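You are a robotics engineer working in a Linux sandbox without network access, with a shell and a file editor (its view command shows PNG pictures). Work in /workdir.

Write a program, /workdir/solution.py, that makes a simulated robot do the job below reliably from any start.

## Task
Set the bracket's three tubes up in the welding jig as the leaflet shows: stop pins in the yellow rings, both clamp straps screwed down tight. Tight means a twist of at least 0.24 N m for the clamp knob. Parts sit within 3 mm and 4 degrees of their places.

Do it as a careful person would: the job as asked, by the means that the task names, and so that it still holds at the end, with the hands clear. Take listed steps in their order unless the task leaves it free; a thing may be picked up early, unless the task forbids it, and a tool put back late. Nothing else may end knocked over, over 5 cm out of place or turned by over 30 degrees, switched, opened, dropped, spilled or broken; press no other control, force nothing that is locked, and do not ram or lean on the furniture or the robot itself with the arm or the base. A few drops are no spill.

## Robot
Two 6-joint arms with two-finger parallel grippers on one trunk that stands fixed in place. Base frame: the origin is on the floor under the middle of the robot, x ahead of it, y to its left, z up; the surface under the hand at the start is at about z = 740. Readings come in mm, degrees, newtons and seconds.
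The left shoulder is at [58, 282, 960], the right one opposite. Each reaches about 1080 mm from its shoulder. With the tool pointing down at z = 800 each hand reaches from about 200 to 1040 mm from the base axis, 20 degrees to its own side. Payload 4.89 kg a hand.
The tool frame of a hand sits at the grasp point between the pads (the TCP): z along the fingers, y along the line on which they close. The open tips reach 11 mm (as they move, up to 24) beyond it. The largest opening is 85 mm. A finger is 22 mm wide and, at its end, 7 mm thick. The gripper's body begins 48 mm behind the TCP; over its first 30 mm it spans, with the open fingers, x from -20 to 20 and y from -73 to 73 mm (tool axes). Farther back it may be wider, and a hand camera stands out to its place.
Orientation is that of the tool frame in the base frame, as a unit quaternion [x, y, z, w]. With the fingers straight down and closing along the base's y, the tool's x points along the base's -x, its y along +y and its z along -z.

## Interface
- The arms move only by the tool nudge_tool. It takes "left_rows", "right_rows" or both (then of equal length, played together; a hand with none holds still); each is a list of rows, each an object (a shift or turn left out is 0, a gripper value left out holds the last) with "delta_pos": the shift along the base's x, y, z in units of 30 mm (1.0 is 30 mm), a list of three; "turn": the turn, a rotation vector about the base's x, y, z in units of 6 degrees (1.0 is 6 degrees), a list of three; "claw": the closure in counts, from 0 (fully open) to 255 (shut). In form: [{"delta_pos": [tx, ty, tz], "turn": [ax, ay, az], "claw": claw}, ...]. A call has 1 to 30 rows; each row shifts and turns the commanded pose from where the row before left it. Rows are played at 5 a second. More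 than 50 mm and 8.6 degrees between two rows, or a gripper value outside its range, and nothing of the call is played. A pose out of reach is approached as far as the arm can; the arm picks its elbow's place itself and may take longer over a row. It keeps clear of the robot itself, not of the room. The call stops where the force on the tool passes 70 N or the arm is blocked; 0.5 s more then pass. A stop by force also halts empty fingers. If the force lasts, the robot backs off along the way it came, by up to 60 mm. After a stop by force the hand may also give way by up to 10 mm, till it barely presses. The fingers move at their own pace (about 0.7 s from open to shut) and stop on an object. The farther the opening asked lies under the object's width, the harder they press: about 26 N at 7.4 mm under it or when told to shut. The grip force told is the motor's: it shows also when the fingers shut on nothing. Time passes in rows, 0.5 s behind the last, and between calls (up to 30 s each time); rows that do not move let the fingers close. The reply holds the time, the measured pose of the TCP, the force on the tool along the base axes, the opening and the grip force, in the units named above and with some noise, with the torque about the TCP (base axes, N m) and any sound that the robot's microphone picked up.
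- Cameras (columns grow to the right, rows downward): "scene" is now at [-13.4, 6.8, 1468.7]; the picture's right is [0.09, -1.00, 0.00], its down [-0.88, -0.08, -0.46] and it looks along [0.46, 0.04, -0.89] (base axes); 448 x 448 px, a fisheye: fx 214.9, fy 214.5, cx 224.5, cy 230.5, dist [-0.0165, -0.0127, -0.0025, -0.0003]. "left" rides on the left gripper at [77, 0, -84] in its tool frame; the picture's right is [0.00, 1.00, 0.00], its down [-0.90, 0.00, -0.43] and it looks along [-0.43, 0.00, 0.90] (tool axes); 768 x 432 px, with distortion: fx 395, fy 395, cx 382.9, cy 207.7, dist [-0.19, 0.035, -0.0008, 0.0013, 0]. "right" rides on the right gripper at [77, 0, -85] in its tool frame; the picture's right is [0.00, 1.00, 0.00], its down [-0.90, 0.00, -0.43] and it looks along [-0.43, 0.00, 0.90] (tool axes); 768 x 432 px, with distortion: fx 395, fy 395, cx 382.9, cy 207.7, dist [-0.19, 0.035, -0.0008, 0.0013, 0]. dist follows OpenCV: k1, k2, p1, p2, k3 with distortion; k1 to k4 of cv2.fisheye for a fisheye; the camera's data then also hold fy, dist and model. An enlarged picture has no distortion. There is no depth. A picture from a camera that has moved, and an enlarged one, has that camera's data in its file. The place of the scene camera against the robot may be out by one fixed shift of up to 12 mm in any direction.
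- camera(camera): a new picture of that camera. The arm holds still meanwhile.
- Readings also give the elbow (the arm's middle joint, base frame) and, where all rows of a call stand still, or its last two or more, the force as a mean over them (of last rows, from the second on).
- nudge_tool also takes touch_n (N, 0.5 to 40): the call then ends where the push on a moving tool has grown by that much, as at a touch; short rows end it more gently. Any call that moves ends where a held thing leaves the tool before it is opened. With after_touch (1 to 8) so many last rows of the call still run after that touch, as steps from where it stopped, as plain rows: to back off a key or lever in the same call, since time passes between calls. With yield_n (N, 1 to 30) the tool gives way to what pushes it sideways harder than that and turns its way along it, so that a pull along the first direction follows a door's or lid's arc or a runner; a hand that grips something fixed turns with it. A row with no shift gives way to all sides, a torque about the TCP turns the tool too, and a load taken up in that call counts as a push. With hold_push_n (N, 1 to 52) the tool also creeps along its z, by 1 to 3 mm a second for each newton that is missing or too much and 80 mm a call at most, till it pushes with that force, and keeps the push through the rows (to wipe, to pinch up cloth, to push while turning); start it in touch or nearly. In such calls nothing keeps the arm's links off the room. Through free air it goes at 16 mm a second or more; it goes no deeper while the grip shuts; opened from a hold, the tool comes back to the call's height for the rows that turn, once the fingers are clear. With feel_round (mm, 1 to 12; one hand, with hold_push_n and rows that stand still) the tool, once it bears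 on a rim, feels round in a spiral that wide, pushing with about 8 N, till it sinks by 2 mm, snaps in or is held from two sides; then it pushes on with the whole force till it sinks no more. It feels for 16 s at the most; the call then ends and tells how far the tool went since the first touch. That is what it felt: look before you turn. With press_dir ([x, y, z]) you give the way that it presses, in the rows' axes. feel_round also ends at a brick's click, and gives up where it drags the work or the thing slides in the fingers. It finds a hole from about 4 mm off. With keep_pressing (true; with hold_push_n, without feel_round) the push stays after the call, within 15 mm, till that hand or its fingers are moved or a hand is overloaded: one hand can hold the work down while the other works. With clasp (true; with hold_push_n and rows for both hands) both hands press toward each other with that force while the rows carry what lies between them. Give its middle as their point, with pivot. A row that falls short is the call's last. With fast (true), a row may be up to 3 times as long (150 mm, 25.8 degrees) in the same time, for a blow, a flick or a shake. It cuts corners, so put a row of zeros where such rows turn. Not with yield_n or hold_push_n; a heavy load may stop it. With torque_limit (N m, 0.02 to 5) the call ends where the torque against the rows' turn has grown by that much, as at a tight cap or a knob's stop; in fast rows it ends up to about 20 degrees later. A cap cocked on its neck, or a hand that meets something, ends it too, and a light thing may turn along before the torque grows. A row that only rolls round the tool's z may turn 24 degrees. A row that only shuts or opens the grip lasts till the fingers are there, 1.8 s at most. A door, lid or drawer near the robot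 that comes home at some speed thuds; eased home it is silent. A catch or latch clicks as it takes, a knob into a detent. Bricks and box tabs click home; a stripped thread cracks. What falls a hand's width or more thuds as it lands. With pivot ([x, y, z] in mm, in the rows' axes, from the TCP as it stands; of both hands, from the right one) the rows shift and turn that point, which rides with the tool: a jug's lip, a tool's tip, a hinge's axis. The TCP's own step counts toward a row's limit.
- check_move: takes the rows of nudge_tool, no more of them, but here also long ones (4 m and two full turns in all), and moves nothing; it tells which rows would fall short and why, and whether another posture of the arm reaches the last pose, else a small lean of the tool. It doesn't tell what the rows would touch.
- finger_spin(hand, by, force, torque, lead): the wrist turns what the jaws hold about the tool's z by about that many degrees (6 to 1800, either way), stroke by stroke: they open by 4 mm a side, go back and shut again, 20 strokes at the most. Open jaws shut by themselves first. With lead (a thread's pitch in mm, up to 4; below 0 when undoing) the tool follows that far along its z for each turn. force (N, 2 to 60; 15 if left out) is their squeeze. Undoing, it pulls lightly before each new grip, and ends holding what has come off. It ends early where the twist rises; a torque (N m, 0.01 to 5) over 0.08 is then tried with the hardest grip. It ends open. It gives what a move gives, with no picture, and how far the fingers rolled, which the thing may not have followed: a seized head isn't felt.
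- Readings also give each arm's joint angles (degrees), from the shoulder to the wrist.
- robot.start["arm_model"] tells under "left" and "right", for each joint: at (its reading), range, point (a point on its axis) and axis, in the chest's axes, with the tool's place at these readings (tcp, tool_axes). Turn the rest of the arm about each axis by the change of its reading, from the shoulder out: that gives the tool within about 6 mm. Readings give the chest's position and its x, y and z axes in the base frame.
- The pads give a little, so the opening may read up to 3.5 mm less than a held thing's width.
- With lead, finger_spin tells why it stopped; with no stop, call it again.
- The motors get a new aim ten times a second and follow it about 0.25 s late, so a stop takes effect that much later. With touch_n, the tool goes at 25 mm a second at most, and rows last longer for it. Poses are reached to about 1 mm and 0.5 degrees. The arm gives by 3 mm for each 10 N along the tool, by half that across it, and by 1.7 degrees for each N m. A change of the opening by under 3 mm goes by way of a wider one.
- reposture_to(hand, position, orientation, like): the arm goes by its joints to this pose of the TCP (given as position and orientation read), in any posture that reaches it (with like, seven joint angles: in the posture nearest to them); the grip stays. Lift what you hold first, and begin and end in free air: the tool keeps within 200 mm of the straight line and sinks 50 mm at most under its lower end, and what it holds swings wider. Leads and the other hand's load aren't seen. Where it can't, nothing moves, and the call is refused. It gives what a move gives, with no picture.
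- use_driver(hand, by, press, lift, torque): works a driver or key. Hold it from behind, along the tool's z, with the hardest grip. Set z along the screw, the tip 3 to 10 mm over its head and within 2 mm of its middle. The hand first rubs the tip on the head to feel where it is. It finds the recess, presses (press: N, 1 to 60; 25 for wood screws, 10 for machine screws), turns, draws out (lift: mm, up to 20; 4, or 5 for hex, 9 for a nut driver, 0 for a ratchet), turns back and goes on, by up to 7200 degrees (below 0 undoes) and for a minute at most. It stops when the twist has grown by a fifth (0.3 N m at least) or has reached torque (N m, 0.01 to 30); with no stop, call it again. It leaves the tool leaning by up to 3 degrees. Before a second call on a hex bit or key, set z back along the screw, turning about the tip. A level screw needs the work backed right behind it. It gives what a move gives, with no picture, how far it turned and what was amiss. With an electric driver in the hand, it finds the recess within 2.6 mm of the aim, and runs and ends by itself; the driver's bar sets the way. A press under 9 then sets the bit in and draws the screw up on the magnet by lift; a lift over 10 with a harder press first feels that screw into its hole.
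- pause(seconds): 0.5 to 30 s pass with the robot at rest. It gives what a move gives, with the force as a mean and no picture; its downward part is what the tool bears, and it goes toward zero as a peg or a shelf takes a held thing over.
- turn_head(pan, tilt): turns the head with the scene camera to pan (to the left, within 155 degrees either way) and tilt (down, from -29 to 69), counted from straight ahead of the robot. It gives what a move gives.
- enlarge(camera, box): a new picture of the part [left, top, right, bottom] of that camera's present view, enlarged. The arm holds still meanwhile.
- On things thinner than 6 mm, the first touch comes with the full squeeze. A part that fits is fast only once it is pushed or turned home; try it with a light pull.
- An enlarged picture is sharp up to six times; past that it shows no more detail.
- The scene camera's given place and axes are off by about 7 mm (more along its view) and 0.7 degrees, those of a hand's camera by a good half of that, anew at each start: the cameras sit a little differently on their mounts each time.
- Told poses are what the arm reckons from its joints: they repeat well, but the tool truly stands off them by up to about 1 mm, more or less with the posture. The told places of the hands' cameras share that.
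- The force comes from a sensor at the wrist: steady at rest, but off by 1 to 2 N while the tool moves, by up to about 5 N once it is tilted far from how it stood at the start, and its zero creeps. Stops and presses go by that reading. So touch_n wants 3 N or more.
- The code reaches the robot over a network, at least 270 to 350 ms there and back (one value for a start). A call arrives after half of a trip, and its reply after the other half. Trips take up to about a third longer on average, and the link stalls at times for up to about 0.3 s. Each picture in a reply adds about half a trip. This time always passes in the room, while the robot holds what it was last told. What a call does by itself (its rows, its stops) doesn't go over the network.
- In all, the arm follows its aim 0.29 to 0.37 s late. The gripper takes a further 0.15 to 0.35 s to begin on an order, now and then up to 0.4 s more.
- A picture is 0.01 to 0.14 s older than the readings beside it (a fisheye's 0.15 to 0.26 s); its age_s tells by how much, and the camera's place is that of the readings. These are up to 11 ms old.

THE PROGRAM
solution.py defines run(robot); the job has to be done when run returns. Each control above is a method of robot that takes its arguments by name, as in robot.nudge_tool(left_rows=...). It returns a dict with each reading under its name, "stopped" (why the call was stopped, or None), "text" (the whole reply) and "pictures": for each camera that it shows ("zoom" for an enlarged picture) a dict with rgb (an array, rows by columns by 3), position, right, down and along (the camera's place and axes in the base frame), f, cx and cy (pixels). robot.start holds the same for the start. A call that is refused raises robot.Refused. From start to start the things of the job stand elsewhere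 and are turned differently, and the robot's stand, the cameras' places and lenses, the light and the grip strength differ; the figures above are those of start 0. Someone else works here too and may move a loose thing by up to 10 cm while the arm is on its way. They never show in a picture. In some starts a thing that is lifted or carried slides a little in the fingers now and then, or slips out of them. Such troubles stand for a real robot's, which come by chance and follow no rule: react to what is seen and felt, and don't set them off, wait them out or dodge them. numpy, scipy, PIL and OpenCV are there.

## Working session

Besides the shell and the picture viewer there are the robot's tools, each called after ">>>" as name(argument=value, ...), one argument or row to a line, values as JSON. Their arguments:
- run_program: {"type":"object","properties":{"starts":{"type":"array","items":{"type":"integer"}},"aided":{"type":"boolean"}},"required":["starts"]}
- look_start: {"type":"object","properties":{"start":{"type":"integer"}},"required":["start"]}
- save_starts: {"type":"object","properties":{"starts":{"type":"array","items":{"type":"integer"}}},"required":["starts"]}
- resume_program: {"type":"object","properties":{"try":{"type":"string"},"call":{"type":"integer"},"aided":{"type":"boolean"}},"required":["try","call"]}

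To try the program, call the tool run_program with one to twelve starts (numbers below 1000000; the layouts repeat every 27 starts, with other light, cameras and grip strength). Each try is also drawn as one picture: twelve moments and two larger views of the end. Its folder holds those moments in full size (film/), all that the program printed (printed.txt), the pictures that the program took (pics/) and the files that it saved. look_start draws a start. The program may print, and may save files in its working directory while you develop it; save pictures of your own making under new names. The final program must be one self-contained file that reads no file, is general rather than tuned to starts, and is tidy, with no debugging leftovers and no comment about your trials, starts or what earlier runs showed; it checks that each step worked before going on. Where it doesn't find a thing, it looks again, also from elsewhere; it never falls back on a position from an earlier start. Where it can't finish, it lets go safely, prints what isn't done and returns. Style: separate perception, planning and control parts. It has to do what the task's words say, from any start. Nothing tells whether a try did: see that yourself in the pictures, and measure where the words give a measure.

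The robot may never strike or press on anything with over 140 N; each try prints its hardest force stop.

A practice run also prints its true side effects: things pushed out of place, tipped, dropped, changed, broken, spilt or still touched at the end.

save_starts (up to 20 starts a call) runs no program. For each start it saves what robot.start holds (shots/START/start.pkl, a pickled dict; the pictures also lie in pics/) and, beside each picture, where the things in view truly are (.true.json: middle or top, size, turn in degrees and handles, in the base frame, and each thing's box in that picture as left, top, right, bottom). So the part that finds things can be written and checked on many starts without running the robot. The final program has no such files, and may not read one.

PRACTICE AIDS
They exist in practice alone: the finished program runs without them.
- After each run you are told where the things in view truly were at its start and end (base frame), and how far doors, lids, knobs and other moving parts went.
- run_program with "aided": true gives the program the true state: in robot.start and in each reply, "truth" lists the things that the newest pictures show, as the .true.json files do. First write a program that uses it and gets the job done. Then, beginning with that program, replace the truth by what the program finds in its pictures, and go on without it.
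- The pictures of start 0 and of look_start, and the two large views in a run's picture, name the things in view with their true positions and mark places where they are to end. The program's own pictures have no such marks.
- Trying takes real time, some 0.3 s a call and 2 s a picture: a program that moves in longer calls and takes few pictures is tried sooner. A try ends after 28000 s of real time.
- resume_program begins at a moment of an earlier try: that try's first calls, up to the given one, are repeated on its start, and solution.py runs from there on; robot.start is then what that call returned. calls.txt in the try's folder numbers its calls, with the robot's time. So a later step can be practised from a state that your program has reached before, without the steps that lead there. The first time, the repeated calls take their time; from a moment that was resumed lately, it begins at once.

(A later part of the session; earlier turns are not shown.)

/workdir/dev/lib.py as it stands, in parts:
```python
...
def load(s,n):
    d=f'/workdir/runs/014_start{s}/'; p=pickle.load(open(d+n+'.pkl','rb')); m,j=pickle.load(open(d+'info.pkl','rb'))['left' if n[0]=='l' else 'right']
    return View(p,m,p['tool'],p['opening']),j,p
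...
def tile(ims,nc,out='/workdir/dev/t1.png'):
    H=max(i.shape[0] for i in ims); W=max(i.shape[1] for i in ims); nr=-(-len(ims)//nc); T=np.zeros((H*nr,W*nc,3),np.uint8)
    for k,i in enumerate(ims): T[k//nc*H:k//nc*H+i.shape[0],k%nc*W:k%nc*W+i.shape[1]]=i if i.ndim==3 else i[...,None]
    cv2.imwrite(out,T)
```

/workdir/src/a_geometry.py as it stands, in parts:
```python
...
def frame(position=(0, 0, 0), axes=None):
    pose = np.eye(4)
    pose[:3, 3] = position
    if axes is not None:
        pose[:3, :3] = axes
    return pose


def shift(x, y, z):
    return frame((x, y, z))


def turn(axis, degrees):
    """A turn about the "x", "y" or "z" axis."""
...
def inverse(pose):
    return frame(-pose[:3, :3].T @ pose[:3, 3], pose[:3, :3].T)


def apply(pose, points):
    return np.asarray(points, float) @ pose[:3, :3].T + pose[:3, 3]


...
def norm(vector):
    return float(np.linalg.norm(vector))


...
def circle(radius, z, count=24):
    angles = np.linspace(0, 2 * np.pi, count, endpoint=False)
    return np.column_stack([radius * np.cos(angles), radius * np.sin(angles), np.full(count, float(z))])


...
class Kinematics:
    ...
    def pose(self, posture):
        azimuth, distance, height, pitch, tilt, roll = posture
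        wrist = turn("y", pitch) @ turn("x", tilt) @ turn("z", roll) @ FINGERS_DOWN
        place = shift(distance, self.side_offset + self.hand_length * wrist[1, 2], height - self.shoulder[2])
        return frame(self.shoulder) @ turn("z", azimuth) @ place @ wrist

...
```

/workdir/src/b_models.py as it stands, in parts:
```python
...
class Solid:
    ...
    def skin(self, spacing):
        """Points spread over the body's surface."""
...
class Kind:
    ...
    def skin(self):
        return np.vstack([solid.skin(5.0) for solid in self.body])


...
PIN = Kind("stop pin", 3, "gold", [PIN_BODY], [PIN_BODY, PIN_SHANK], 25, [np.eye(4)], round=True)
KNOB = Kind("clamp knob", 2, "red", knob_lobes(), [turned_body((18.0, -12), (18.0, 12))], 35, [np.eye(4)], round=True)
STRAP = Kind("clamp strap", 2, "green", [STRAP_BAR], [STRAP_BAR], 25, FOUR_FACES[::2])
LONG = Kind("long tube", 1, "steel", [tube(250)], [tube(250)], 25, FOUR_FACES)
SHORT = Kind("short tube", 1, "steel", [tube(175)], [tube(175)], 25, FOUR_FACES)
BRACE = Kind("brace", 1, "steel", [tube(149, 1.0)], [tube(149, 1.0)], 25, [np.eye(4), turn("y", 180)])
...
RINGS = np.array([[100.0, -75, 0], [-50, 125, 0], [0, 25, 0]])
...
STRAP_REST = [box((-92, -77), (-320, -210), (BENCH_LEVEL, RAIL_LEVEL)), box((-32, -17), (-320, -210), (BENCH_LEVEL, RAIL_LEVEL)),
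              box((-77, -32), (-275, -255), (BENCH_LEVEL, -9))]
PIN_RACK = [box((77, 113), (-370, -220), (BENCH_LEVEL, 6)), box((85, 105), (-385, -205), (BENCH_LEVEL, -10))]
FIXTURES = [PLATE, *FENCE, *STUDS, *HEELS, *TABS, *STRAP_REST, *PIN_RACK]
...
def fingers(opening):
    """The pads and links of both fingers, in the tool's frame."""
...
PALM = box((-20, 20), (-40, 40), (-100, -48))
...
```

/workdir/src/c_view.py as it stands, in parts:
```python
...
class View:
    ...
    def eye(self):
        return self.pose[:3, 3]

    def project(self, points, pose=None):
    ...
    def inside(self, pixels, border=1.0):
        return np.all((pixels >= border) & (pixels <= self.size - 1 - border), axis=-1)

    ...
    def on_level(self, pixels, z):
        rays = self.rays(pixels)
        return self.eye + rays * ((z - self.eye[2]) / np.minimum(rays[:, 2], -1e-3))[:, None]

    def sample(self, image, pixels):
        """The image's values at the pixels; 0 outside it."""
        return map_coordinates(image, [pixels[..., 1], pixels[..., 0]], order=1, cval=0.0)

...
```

View /workdir/dev/t1.png

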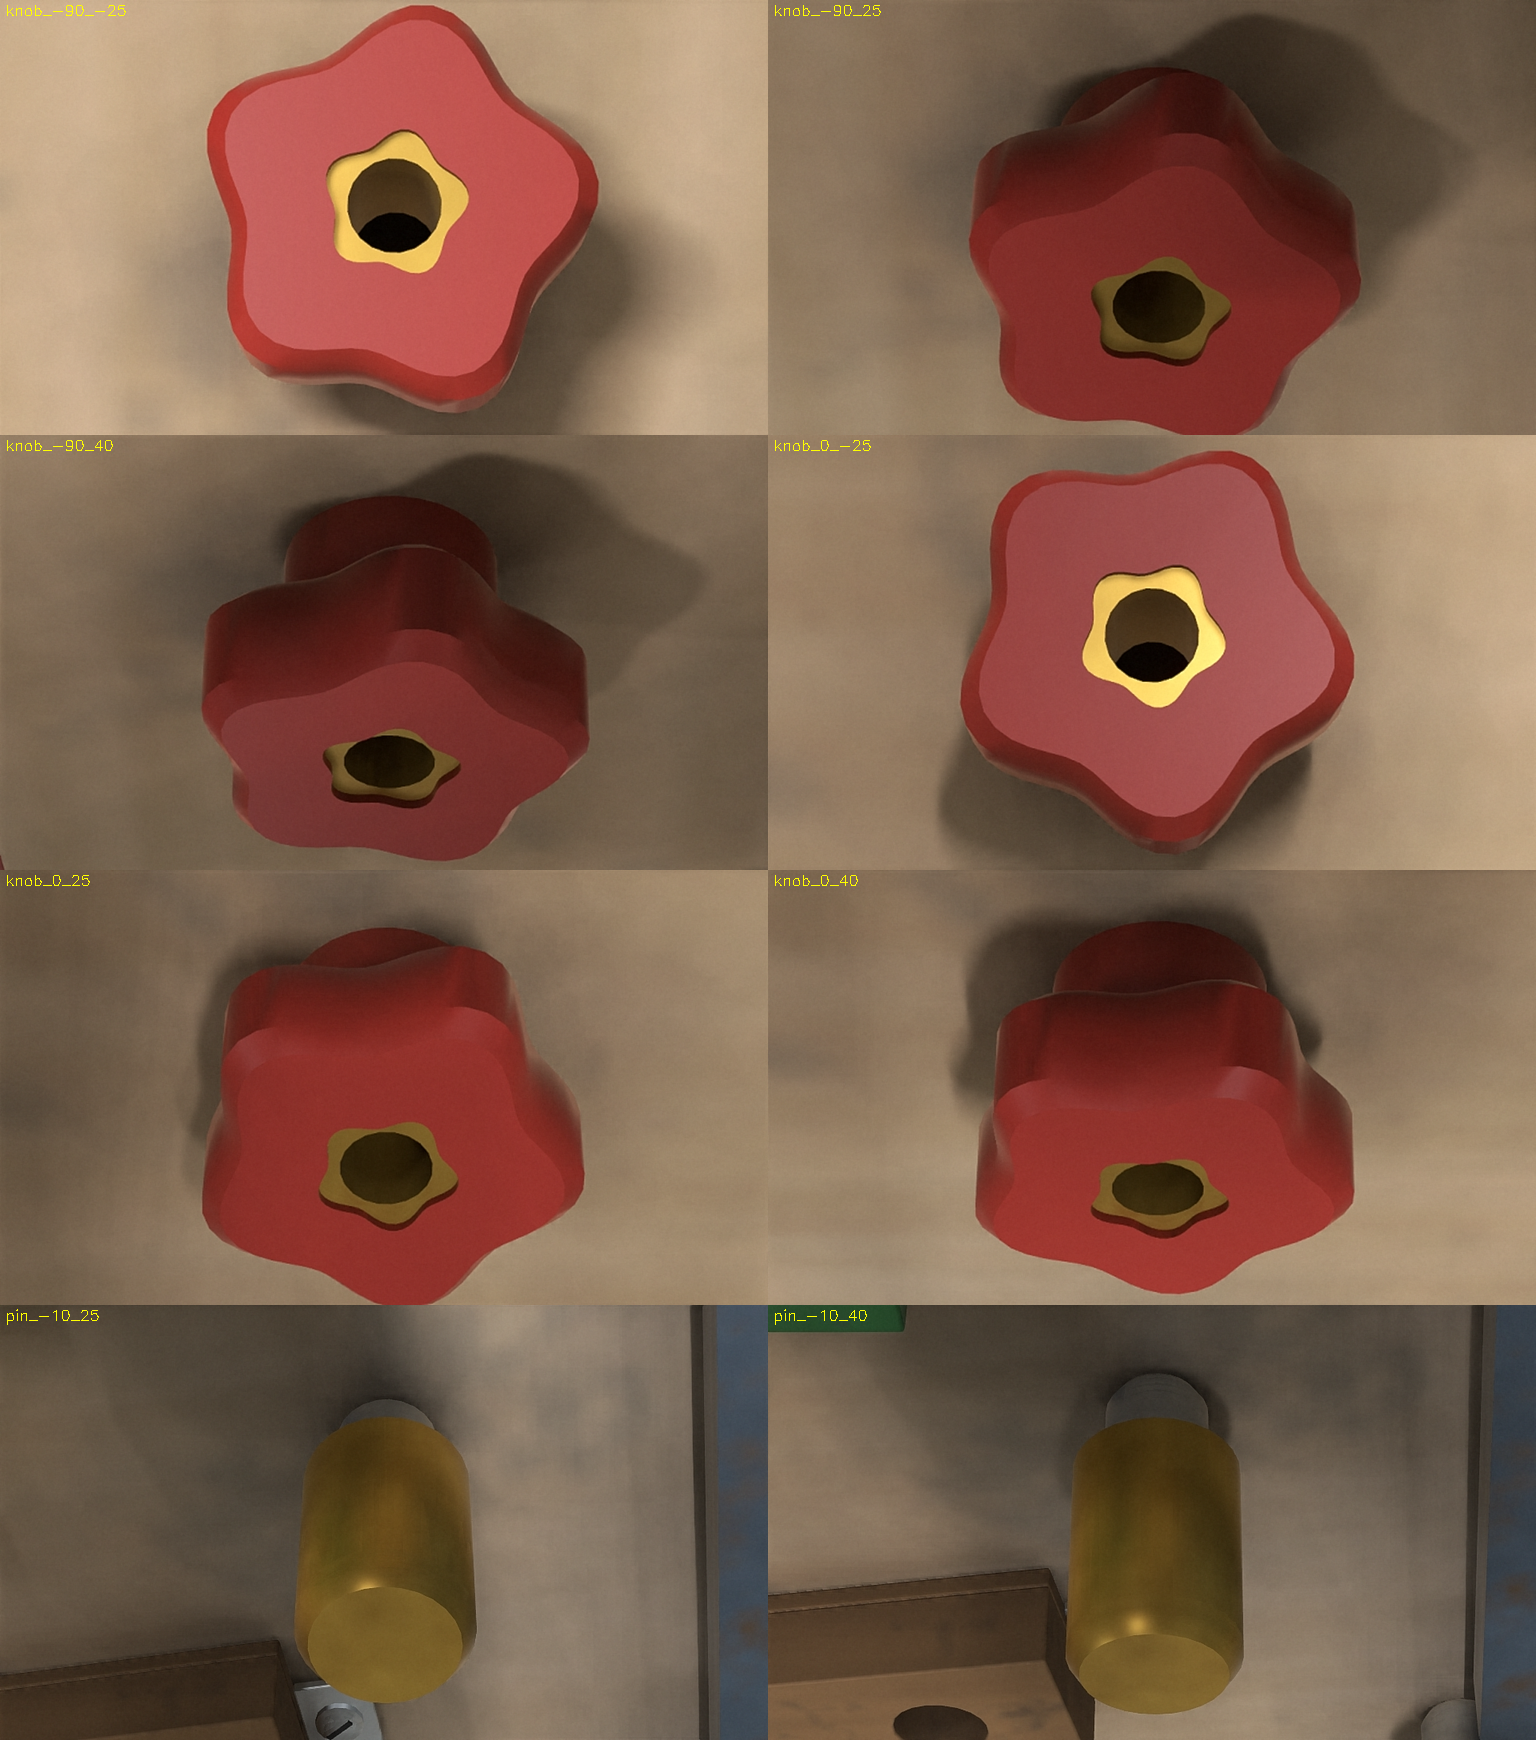

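```bash
cd /workdir && cat >> dev/lib.py <<'EOF'
NAMES={'stop pin':PIN,'clamp knob':KNOB,'clamp strap':STRAP,'long leg tube':LONG,'short leg tube':SHORT,'mitred brace':BRACE}
def true_pose(t):
    k=NAMES[t['name']]; c=np.array(t['centre'],float)
    if 'foot_top_z' in t and not t['tilt']: c[2]=np.mean(t['foot_top_z'])
    P=frame(c)@turn('z',t['yaw'])
    if k is PIN: P=P@shift(0,0,7)
    return k,P
def sil(v,solids,pose=np.eye(4)):
    m=np.zeros(v.rgb.shape[:2],np.uint8)
    for s in solids:
        X=apply(pose,s.skin(30) if norm(s.high-s.low)>60 else s.points)
        if (((X-v.eye)@v.pose[:3,2])<10).any(): continue
        cv2.fillConvexPoly(m,cv2.convexHull(np.round(v.project(X)).astype(np.int32)),1)
    return m
EOF
cat > dev/col.py <<'EOF'
exec(open('/workdir/dev/lib.py').read())
import collections
K=np.ones((5,5),np.uint8)
D=collections.defaultdict(list)
for s in (0,4,6,10,14,24):
  for h in 'rl':
    ref=None
    for f in sorted(glob.glob(f'runs/014_start{s}/{h}[wch]*.pkl'),key=lambda f:('w' not in f[-7:],f)):
        v,j,p=load(s,f.split('/')[-1][:-4])
        L=np.log(cv2.GaussianBlur(v.rgb.astype(np.float32),(0,0),0.7)+4); F=np.dstack([L[...,0]-L[...,1],L[...,1]-L[...,2],L[...,1]])
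        fin=cv2.dilate(sil(v,fingers(round(v.opening))+[PALM],v.tool),K)>0
        ys,xs=np.mgrid[:432,:768]; X=apply(inverse(j),v.on_level(np.c_[xs.ravel(),ys.ravel()],740)).reshape(432,768,3)
        wood=(X[...,0]>-200)&(X[...,0]<130)&(np.abs(X[...,1])<590)&~fin
        plate=(np.abs(X[...,0])<105)&(np.abs(X[...,1])<130)&~fin
        M={}
        for t in p['truth']:
            if t['name'] not in NAMES: continue
            k,P=true_pose(t); m=sil(v,k.outline,P); wood&=cv2.dilate(m,np.ones((25,25),np.uint8))==0
            if not t['tilt']: M[k.colour]=M.get(k.colour,False)|(cv2.erode(m,K)>0)&~fin
        wood&=cv2.dilate(sil(v,FIXTURES,j),np.ones((15,15),np.uint8))==0
        M['wood']=wood; M['plate']=plate; M['rack']=(cv2.erode(sil(v,PIN_RACK[:1]+STRAP_REST[:2],j),K)>0)&~fin
        ring=np.zeros((432,768),bool); Y=apply(inverse(j),v.on_level(np.c_[xs.ravel(),ys.ravel()],756)).reshape(432,768,3)
        for r in RINGS: d=np.linalg.norm(Y[...,:2]-r[:2],axis=-1); ring|=(d>10)&(d<14)
        M['ring']=ring&~fin
        if ref is None: ref=np.median(F[wood],0); print(s,h,ref.round(2).tolist())
        for c,m in M.items():
            if np.sum(m)>30: x=F[m]-ref; D[c].append(x[np.random.randint(len(x),size=600)])
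np.set_printoptions(precision=2)
im=np.full((900,1500,3),255,np.uint8); cols=dict(gold=(0,200,255),red=(0,0,255),green=(0,180,0),steel=(200,200,0),wood=(120,160,200),plate=(160,0,0),rack=(0,60,120),ring=(255,0,255))
for c,x in D.items():
    x=np.vstack(x); print(c,len(x),[np.percentile(x[:,i],[1,5,25,50,75,95,99]) for i in range(3)])
    for a,b,l in x[::6]:
        cv2.circle(im,(int(400+a*350),int(700-b*350)),1,cols[c],-1); cv2.circle(im,(int(1150+(a+b)*200),int(300-l*250)),1,cols[c],-1)
cv2.line(im,(400,0),(400,900),(0,0,0)); cv2.line(im,(0,700),(800,700),(0,0,0))
cv2.imwrite('dev/t1.png',im)
EOF
python dev/col.py
```

```text
0 r [0.1899999976158142, 0.2800000011920929, 4.809999942779541]
0 l [0.18000000715255737, 0.23999999463558197, 4.920000076293945]
4 r [0.12999999523162842, 0.25999999046325684, 4.909999847412109]
4 l [0.14000000059604645, 0.2800000011920929, 5.119999885559082]
6 r [0.23999999463558197, 0.2800000011920929, 4.849999904632568]
6 l [0.1899999976158142, 0.23000000417232513, 4.610000133514404]
10 r [0.1599999964237213, 0.23000000417232513, 4.920000076293945]
10 l [0.12999999523162842, 0.20000000298023224, 4.960000038146973]
14 r [0.14000000059604645, 0.23000000417232513, 5.0]
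14 l [0.10000000149011612, 0.18000000715255737, 4.96999979019165]
24 r [0.09000000357627869, 0.17000000178813934, 4.949999809265137]
24 l [0.09000000357627869, 0.15000000596046448, 5.050000190734863]
steel 52200 [array([-0.24, -0.24, -0.22, -0.13, -0.09, -0.07, -0.04]), array([-0.25, -0.23, -0.2 , -0.13, -0.08, -0.04, -0.02]), array([-0.93, -0.74, -0.51, -0.41, -0.32, -0.18, -0.03])]
gold 59400 [array([0.03, 0.06, 0.09, 0.12, 0.16, 0.2 , 0.23]), array([0.26, 0.46, 0.59, 0.66, 0.74, 0.84, 0.92]), array([-1.06, -0.88, -0.64, -0.5 , -0.33, -0.04,  0.24])]
green 55800 [array([-0.88, -0.79, -0.75, -0.72, -0.67, -0.42, -0.06]), array([-0.01,  0.18,  0.27,  0.3 ,  0.32,  0.44,  0.58]), array([-1.64, -1.19, -0.38, -0.15, -0.05,  0.06,  0.13])]
red 47400 [array([-0.01,  0.04,  0.47,  0.79,  0.88,  0.94,  0.97]), array([-0.15, -0.11, -0.06, -0.01,  0.06,  0.47,  1.01]), array([-2.31, -1.79, -1.22, -0.95, -0.75, -0.44, -0.2 ])]
wood 83400 [array([-0.27, -0.08, -0.02, -0.  ,  0.01,  0.03,  0.04]), array([-0.24, -0.08, -0.04, -0.01,  0.01,  0.04,  0.08]), array([-0.89, -0.56, -0.21, -0.06,  0.05,  0.17,  0.25])]
plate 81000 [array([-0.38, -0.3 , -0.28, -0.26, -0.22, -0.12,  0.05]), array([-0.42, -0.35, -0.33, -0.31, -0.28, -0.18,  0.78]), array([-2.61, -1.9 , -0.84, -0.65, -0.52, -0.26,  0.15])]
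rack 63600 [array([-0.77, -0.71,  0.1 ,  0.11,  0.13,  0.16,  0.21]), array([-0.16,  0.08,  0.12,  0.14,  0.18,  0.33,  0.58]), array([-1.84, -1.35, -0.84, -0.52, -0.34, -0.12,  0.03])]
ring 73800 [array([-0.14,  0.01,  0.03,  0.04,  0.05,  0.07,  0.08]), array([-0.18,  0.57,  0.76,  0.87,  0.96,  1.07,  1.13]), array([-0.62, -0.17,  0.07,  0.15,  0.22,  0.32,  0.38])]
```

View /workdir/dev/t1.png

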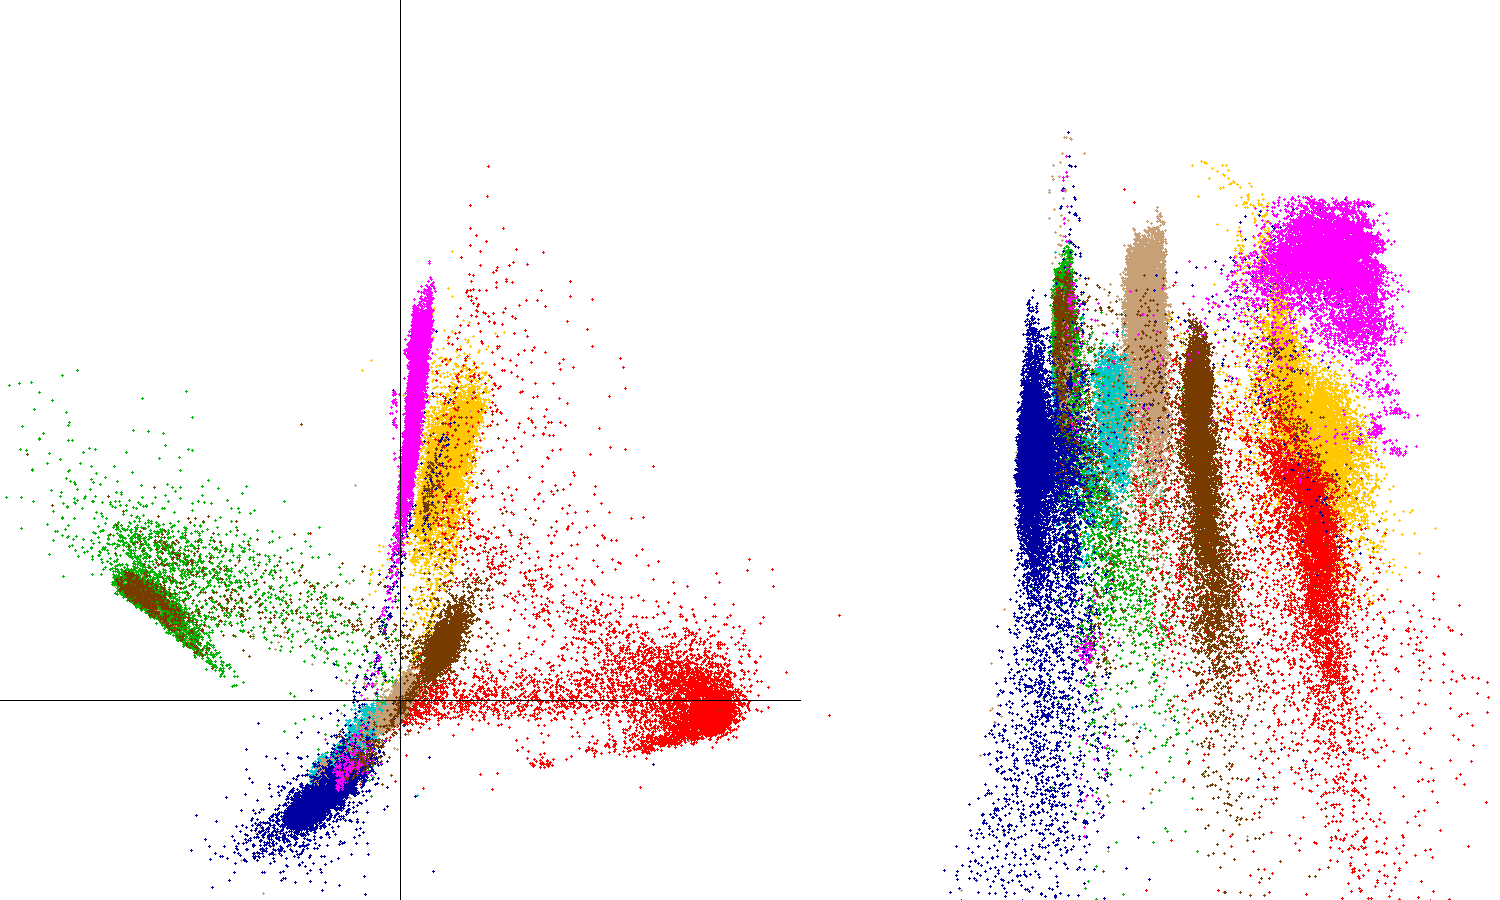

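```bash
cd /workdir && cat > dev/st.py <<'EOF'
exec(open('/workdir/dev/lib.py').read())
ims=[]
refs={(0,'l'):(.18,.24),(4,'l'):(.14,.28),(6,'l'):(.19,.23),(10,'l'):(.13,.2),(14,'l'):(.1,.18),(24,'l'):(.09,.15)}
for s,n in [(0,'lw0'),(6,'lw0'),(24,'lw0'),(10,'lw1'),(6,'lh2'),(4,'lh2'),(24,'lh0'),(14,'lh1'),(0,'lh1')]:
    v,j,p=load(s,n); L=np.log(cv2.GaussianBlur(v.rgb.astype(np.float32),(0,0),1.0)+4); t=-(L[...,0]-L[...,2]-sum(refs[s,'l']))/2
    ims.append(cv2.resize(cv2.applyColorMap(np.clip((t+0.05)/0.3*255,0,255).astype(np.uint8),cv2.COLORMAP_TURBO),None,fx=.66,fy=.66,interpolation=cv2.INTER_AREA))
for f,r in (('009_start1/all',0.36),('009_start1/allz',.36),('009_start1/all2',.36)):
    p=pickle.load(open(f'runs/{f}.pkl','rb')); L=np.log(cv2.GaussianBlur(p['rgb'].astype(np.float32),(0,0),1.0)+4)
    ims.append(cv2.resize(cv2.applyColorMap(np.clip((L[...,1]-3.5)/2*255,0,255).astype(np.uint8),cv2.COLORMAP_TURBO),None,fx=.66,fy=.66,interpolation=cv2.INTER_AREA))
tile(ims,3)
EOF
python dev/st.py
```

```text
(no output)
```

View /workdir/dev/t1.png

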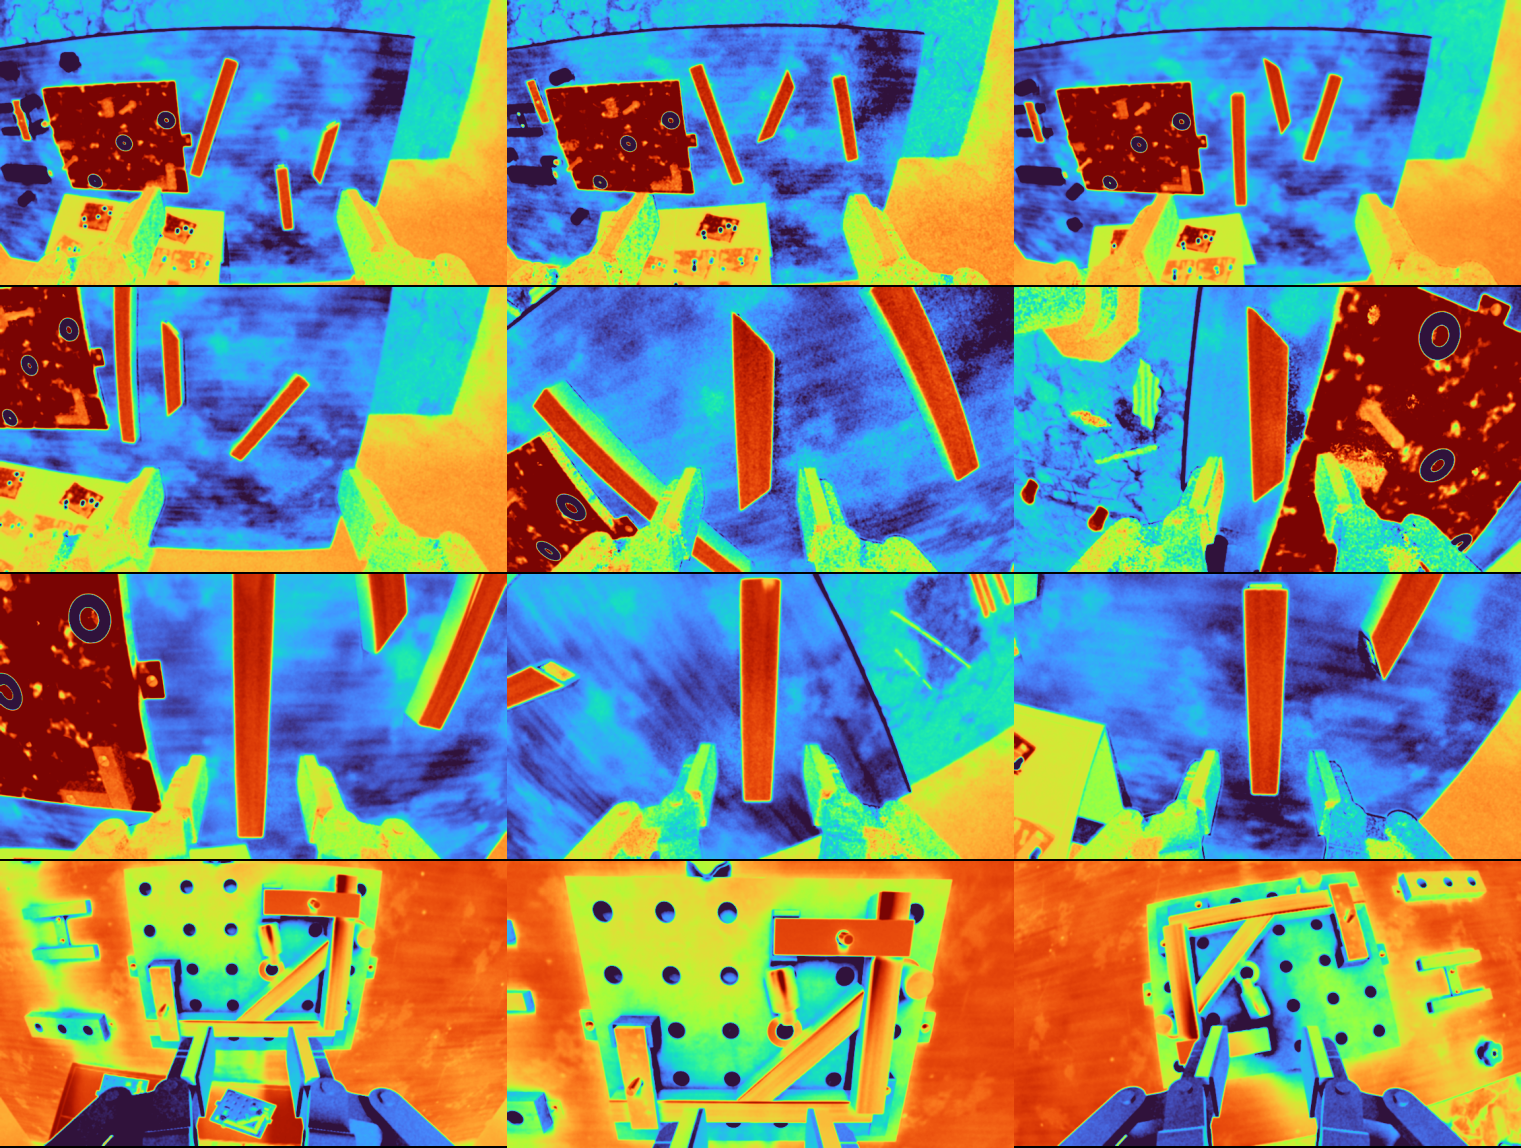

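```bash
cd /workdir && cat > dev/st.py <<'EOF'
exec(open('/workdir/dev/lib.py').read())
np.set_printoptions(precision=2)
K=np.ones((5,5),np.uint8)
for s in (0,4,6,10,14,24):
  for n in ('lw0','lc0','lc3','rc0'):
    v,j,p=load(s,n); L=np.log(cv2.GaussianBlur(v.rgb.astype(np.float32),(0,0),1.0)+4); t=(L[...,2]-L[...,0]); u=2*L[...,1]-L[...,0]-L[...,2]
    w=v.project(apply(j,[(x,y,-16) for x in range(-200,130,10) for y in range(-500,500,10) if abs(y)>170 or x<-140])); w=w[v.inside(w)&(w[:,1]<260)]
    q=v.project(apply(j,[(x,y,0) for x in range(-120,120,5) for y in range(-140,140,5)])); q=q[v.inside(q)&(q[:,1]<260)]
    tw,tp=np.median(v.sample(t,w)),np.median(v.sample(t,q)); out=[]
    for T in p['truth']:
        if T['name'] in NAMES and NAMES[T['name']].colour=='steel':
            k,P=true_pose(T); x=v.project(apply(P,[(x,y,12.5) for x in range(-45,45,2) for y in (-6,0,6)])); x=x[v.inside(x)&(x[:,1]<260)]
            if len(x)>20: out.append(np.r_[np.percentile((v.sample(t,x)-tw)/(tp-tw),[5,50,95]),np.median(v.sample(u,x))-np.median(v.sample(u,q))])
    print(s,n,round(tw,2),round(tp-tw,2),np.percentile((v.sample(t,q)-tw)/(tp-tw),[10,25,90]),*out)
ims=[]
for f in ('all','allz','all2','long_h','short_h','brace_h','pinC_h','short_r','brace_r'):
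    p=pickle.load(open(f'runs/009_start1/{f}.pkl','rb')); L=np.log(cv2.GaussianBlur(p['rgb'].astype(np.float32),(0,0),1.0)+4); t=(L[...,2]-L[...,0]+0.38)/0.6
    ims.append(cv2.resize(cv2.applyColorMap(np.clip((t-0.3)/0.9*255,0,255).astype(np.uint8),cv2.COLORMAP_TURBO),None,fx=.66,fy=.66,interpolation=cv2.INTER_AREA))
tile(ims,3)
EOF
python dev/st.py
```

```text
0 lw0 -0.42 0.56 [0.72 0.91 1.07] [0.75 0.76 0.78 0.06] [0.73 0.74 0.76 0.07]
0 lc0 -0.44 0.57 [0.69 0.88 1.06] [0.77 0.79 0.81 0.06] [0.75 0.77 0.79 0.07] [0.76 0.77 0.79 0.07]
0 lc3 -0.44 0.56 [0.71 0.88 1.08] [0.76 0.77 0.79 0.07]
0 rc0 -0.42 0.55 [0.67 0.89 1.07] [0.75 0.77 0.8  0.06]
4 lw0 -0.42 0.55 [0.73 0.91 1.07] [0.75 0.77 0.8  0.05] [0.72 0.75 0.77 0.07] [0.77 0.78 0.81 0.05]
4 lc0 -0.45 0.57 [0.7  0.89 1.06] [ 0.78  0.79  0.84 -0.08]
4 lc3 -0.45 0.56 [0.72 0.88 1.07]
4 rc0 -0.34 0.55 [0.68 0.9  1.06] [0.74 0.76 0.79 0.06] [0.62 0.79 0.82 0.03]
6 lw0 -0.42 0.57 [0.72 0.91 1.08] [0.74 0.76 0.79 0.06] [0.72 0.74 0.77 0.07] [0.73 0.76 0.79 0.06]
6 lc0 -0.44 0.59 [0.7  0.89 1.06] [0.74 0.77 0.8  0.07] [0.73 0.76 0.78 0.07]
6 lc3 -0.44 0.57 [0.7  0.87 1.08] [0.73 0.76 0.78 0.07]
6 rc0 -0.47 0.56 [0.66 0.89 1.06] [0.75 0.77 0.79 0.06] [0.73 0.76 0.77 0.06]
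10 lw0 -0.33 0.56 [0.73 0.91 1.07] [0.72 0.74 0.76 0.06] [0.73 0.74 0.76 0.06]
10 lc0 -0.36 0.58 [0.7  0.89 1.06] [0.74 0.77 0.8  0.07] [0.66 0.77 0.79 0.07] [0.73 0.75 0.76 0.08]
10 lc3 -0.36 0.58 [0.7  0.89 1.07] [0.75 0.77 0.79 0.07]
10 rc0 -0.34 0.54 [0.67 0.9  1.07] [0.73 0.76 0.8  0.06]
14 lw0 -0.28 0.56 [0.73 0.91 1.07] [0.74 0.75 0.77 0.06] [0.74 0.77 0.78 0.05] [0.72 0.74 0.76 0.06]
14 lc0 -0.3 0.57 [0.7  0.9  1.06] [0.73 0.75 0.77 0.07] [0.73 0.74 0.77 0.07]
14 lc3 -0.29 0.56 [0.71 0.89 1.08] [0.74 0.76 0.78 0.06]
14 rc0 -0.32 0.55 [0.68 0.9  1.06] [0.71 0.75 0.77 0.05] [0.73 0.76 0.78 0.06]
24 lw0 -0.23 0.56 [0.73 0.91 1.07] [0.72 0.75 0.76 0.06] [0.72 0.74 0.76 0.06] [0.75 0.77 0.78 0.05]
24 lc0 -0.25 0.57 [0.7  0.9  1.06] [0.72 0.75 0.77 0.07] [0.74 0.75 0.77 0.06]
24 lc3 -0.26 0.57 [0.72 0.89 1.07] [0.76 0.78 0.79 0.07]
24 rc0 -0.2 0.56 [0.69 0.91 1.07] [0.65 0.74 0.76 0.06] [0.54 0.74 0.76 0.06] [0.67 0.75 0.77 0.06]
```

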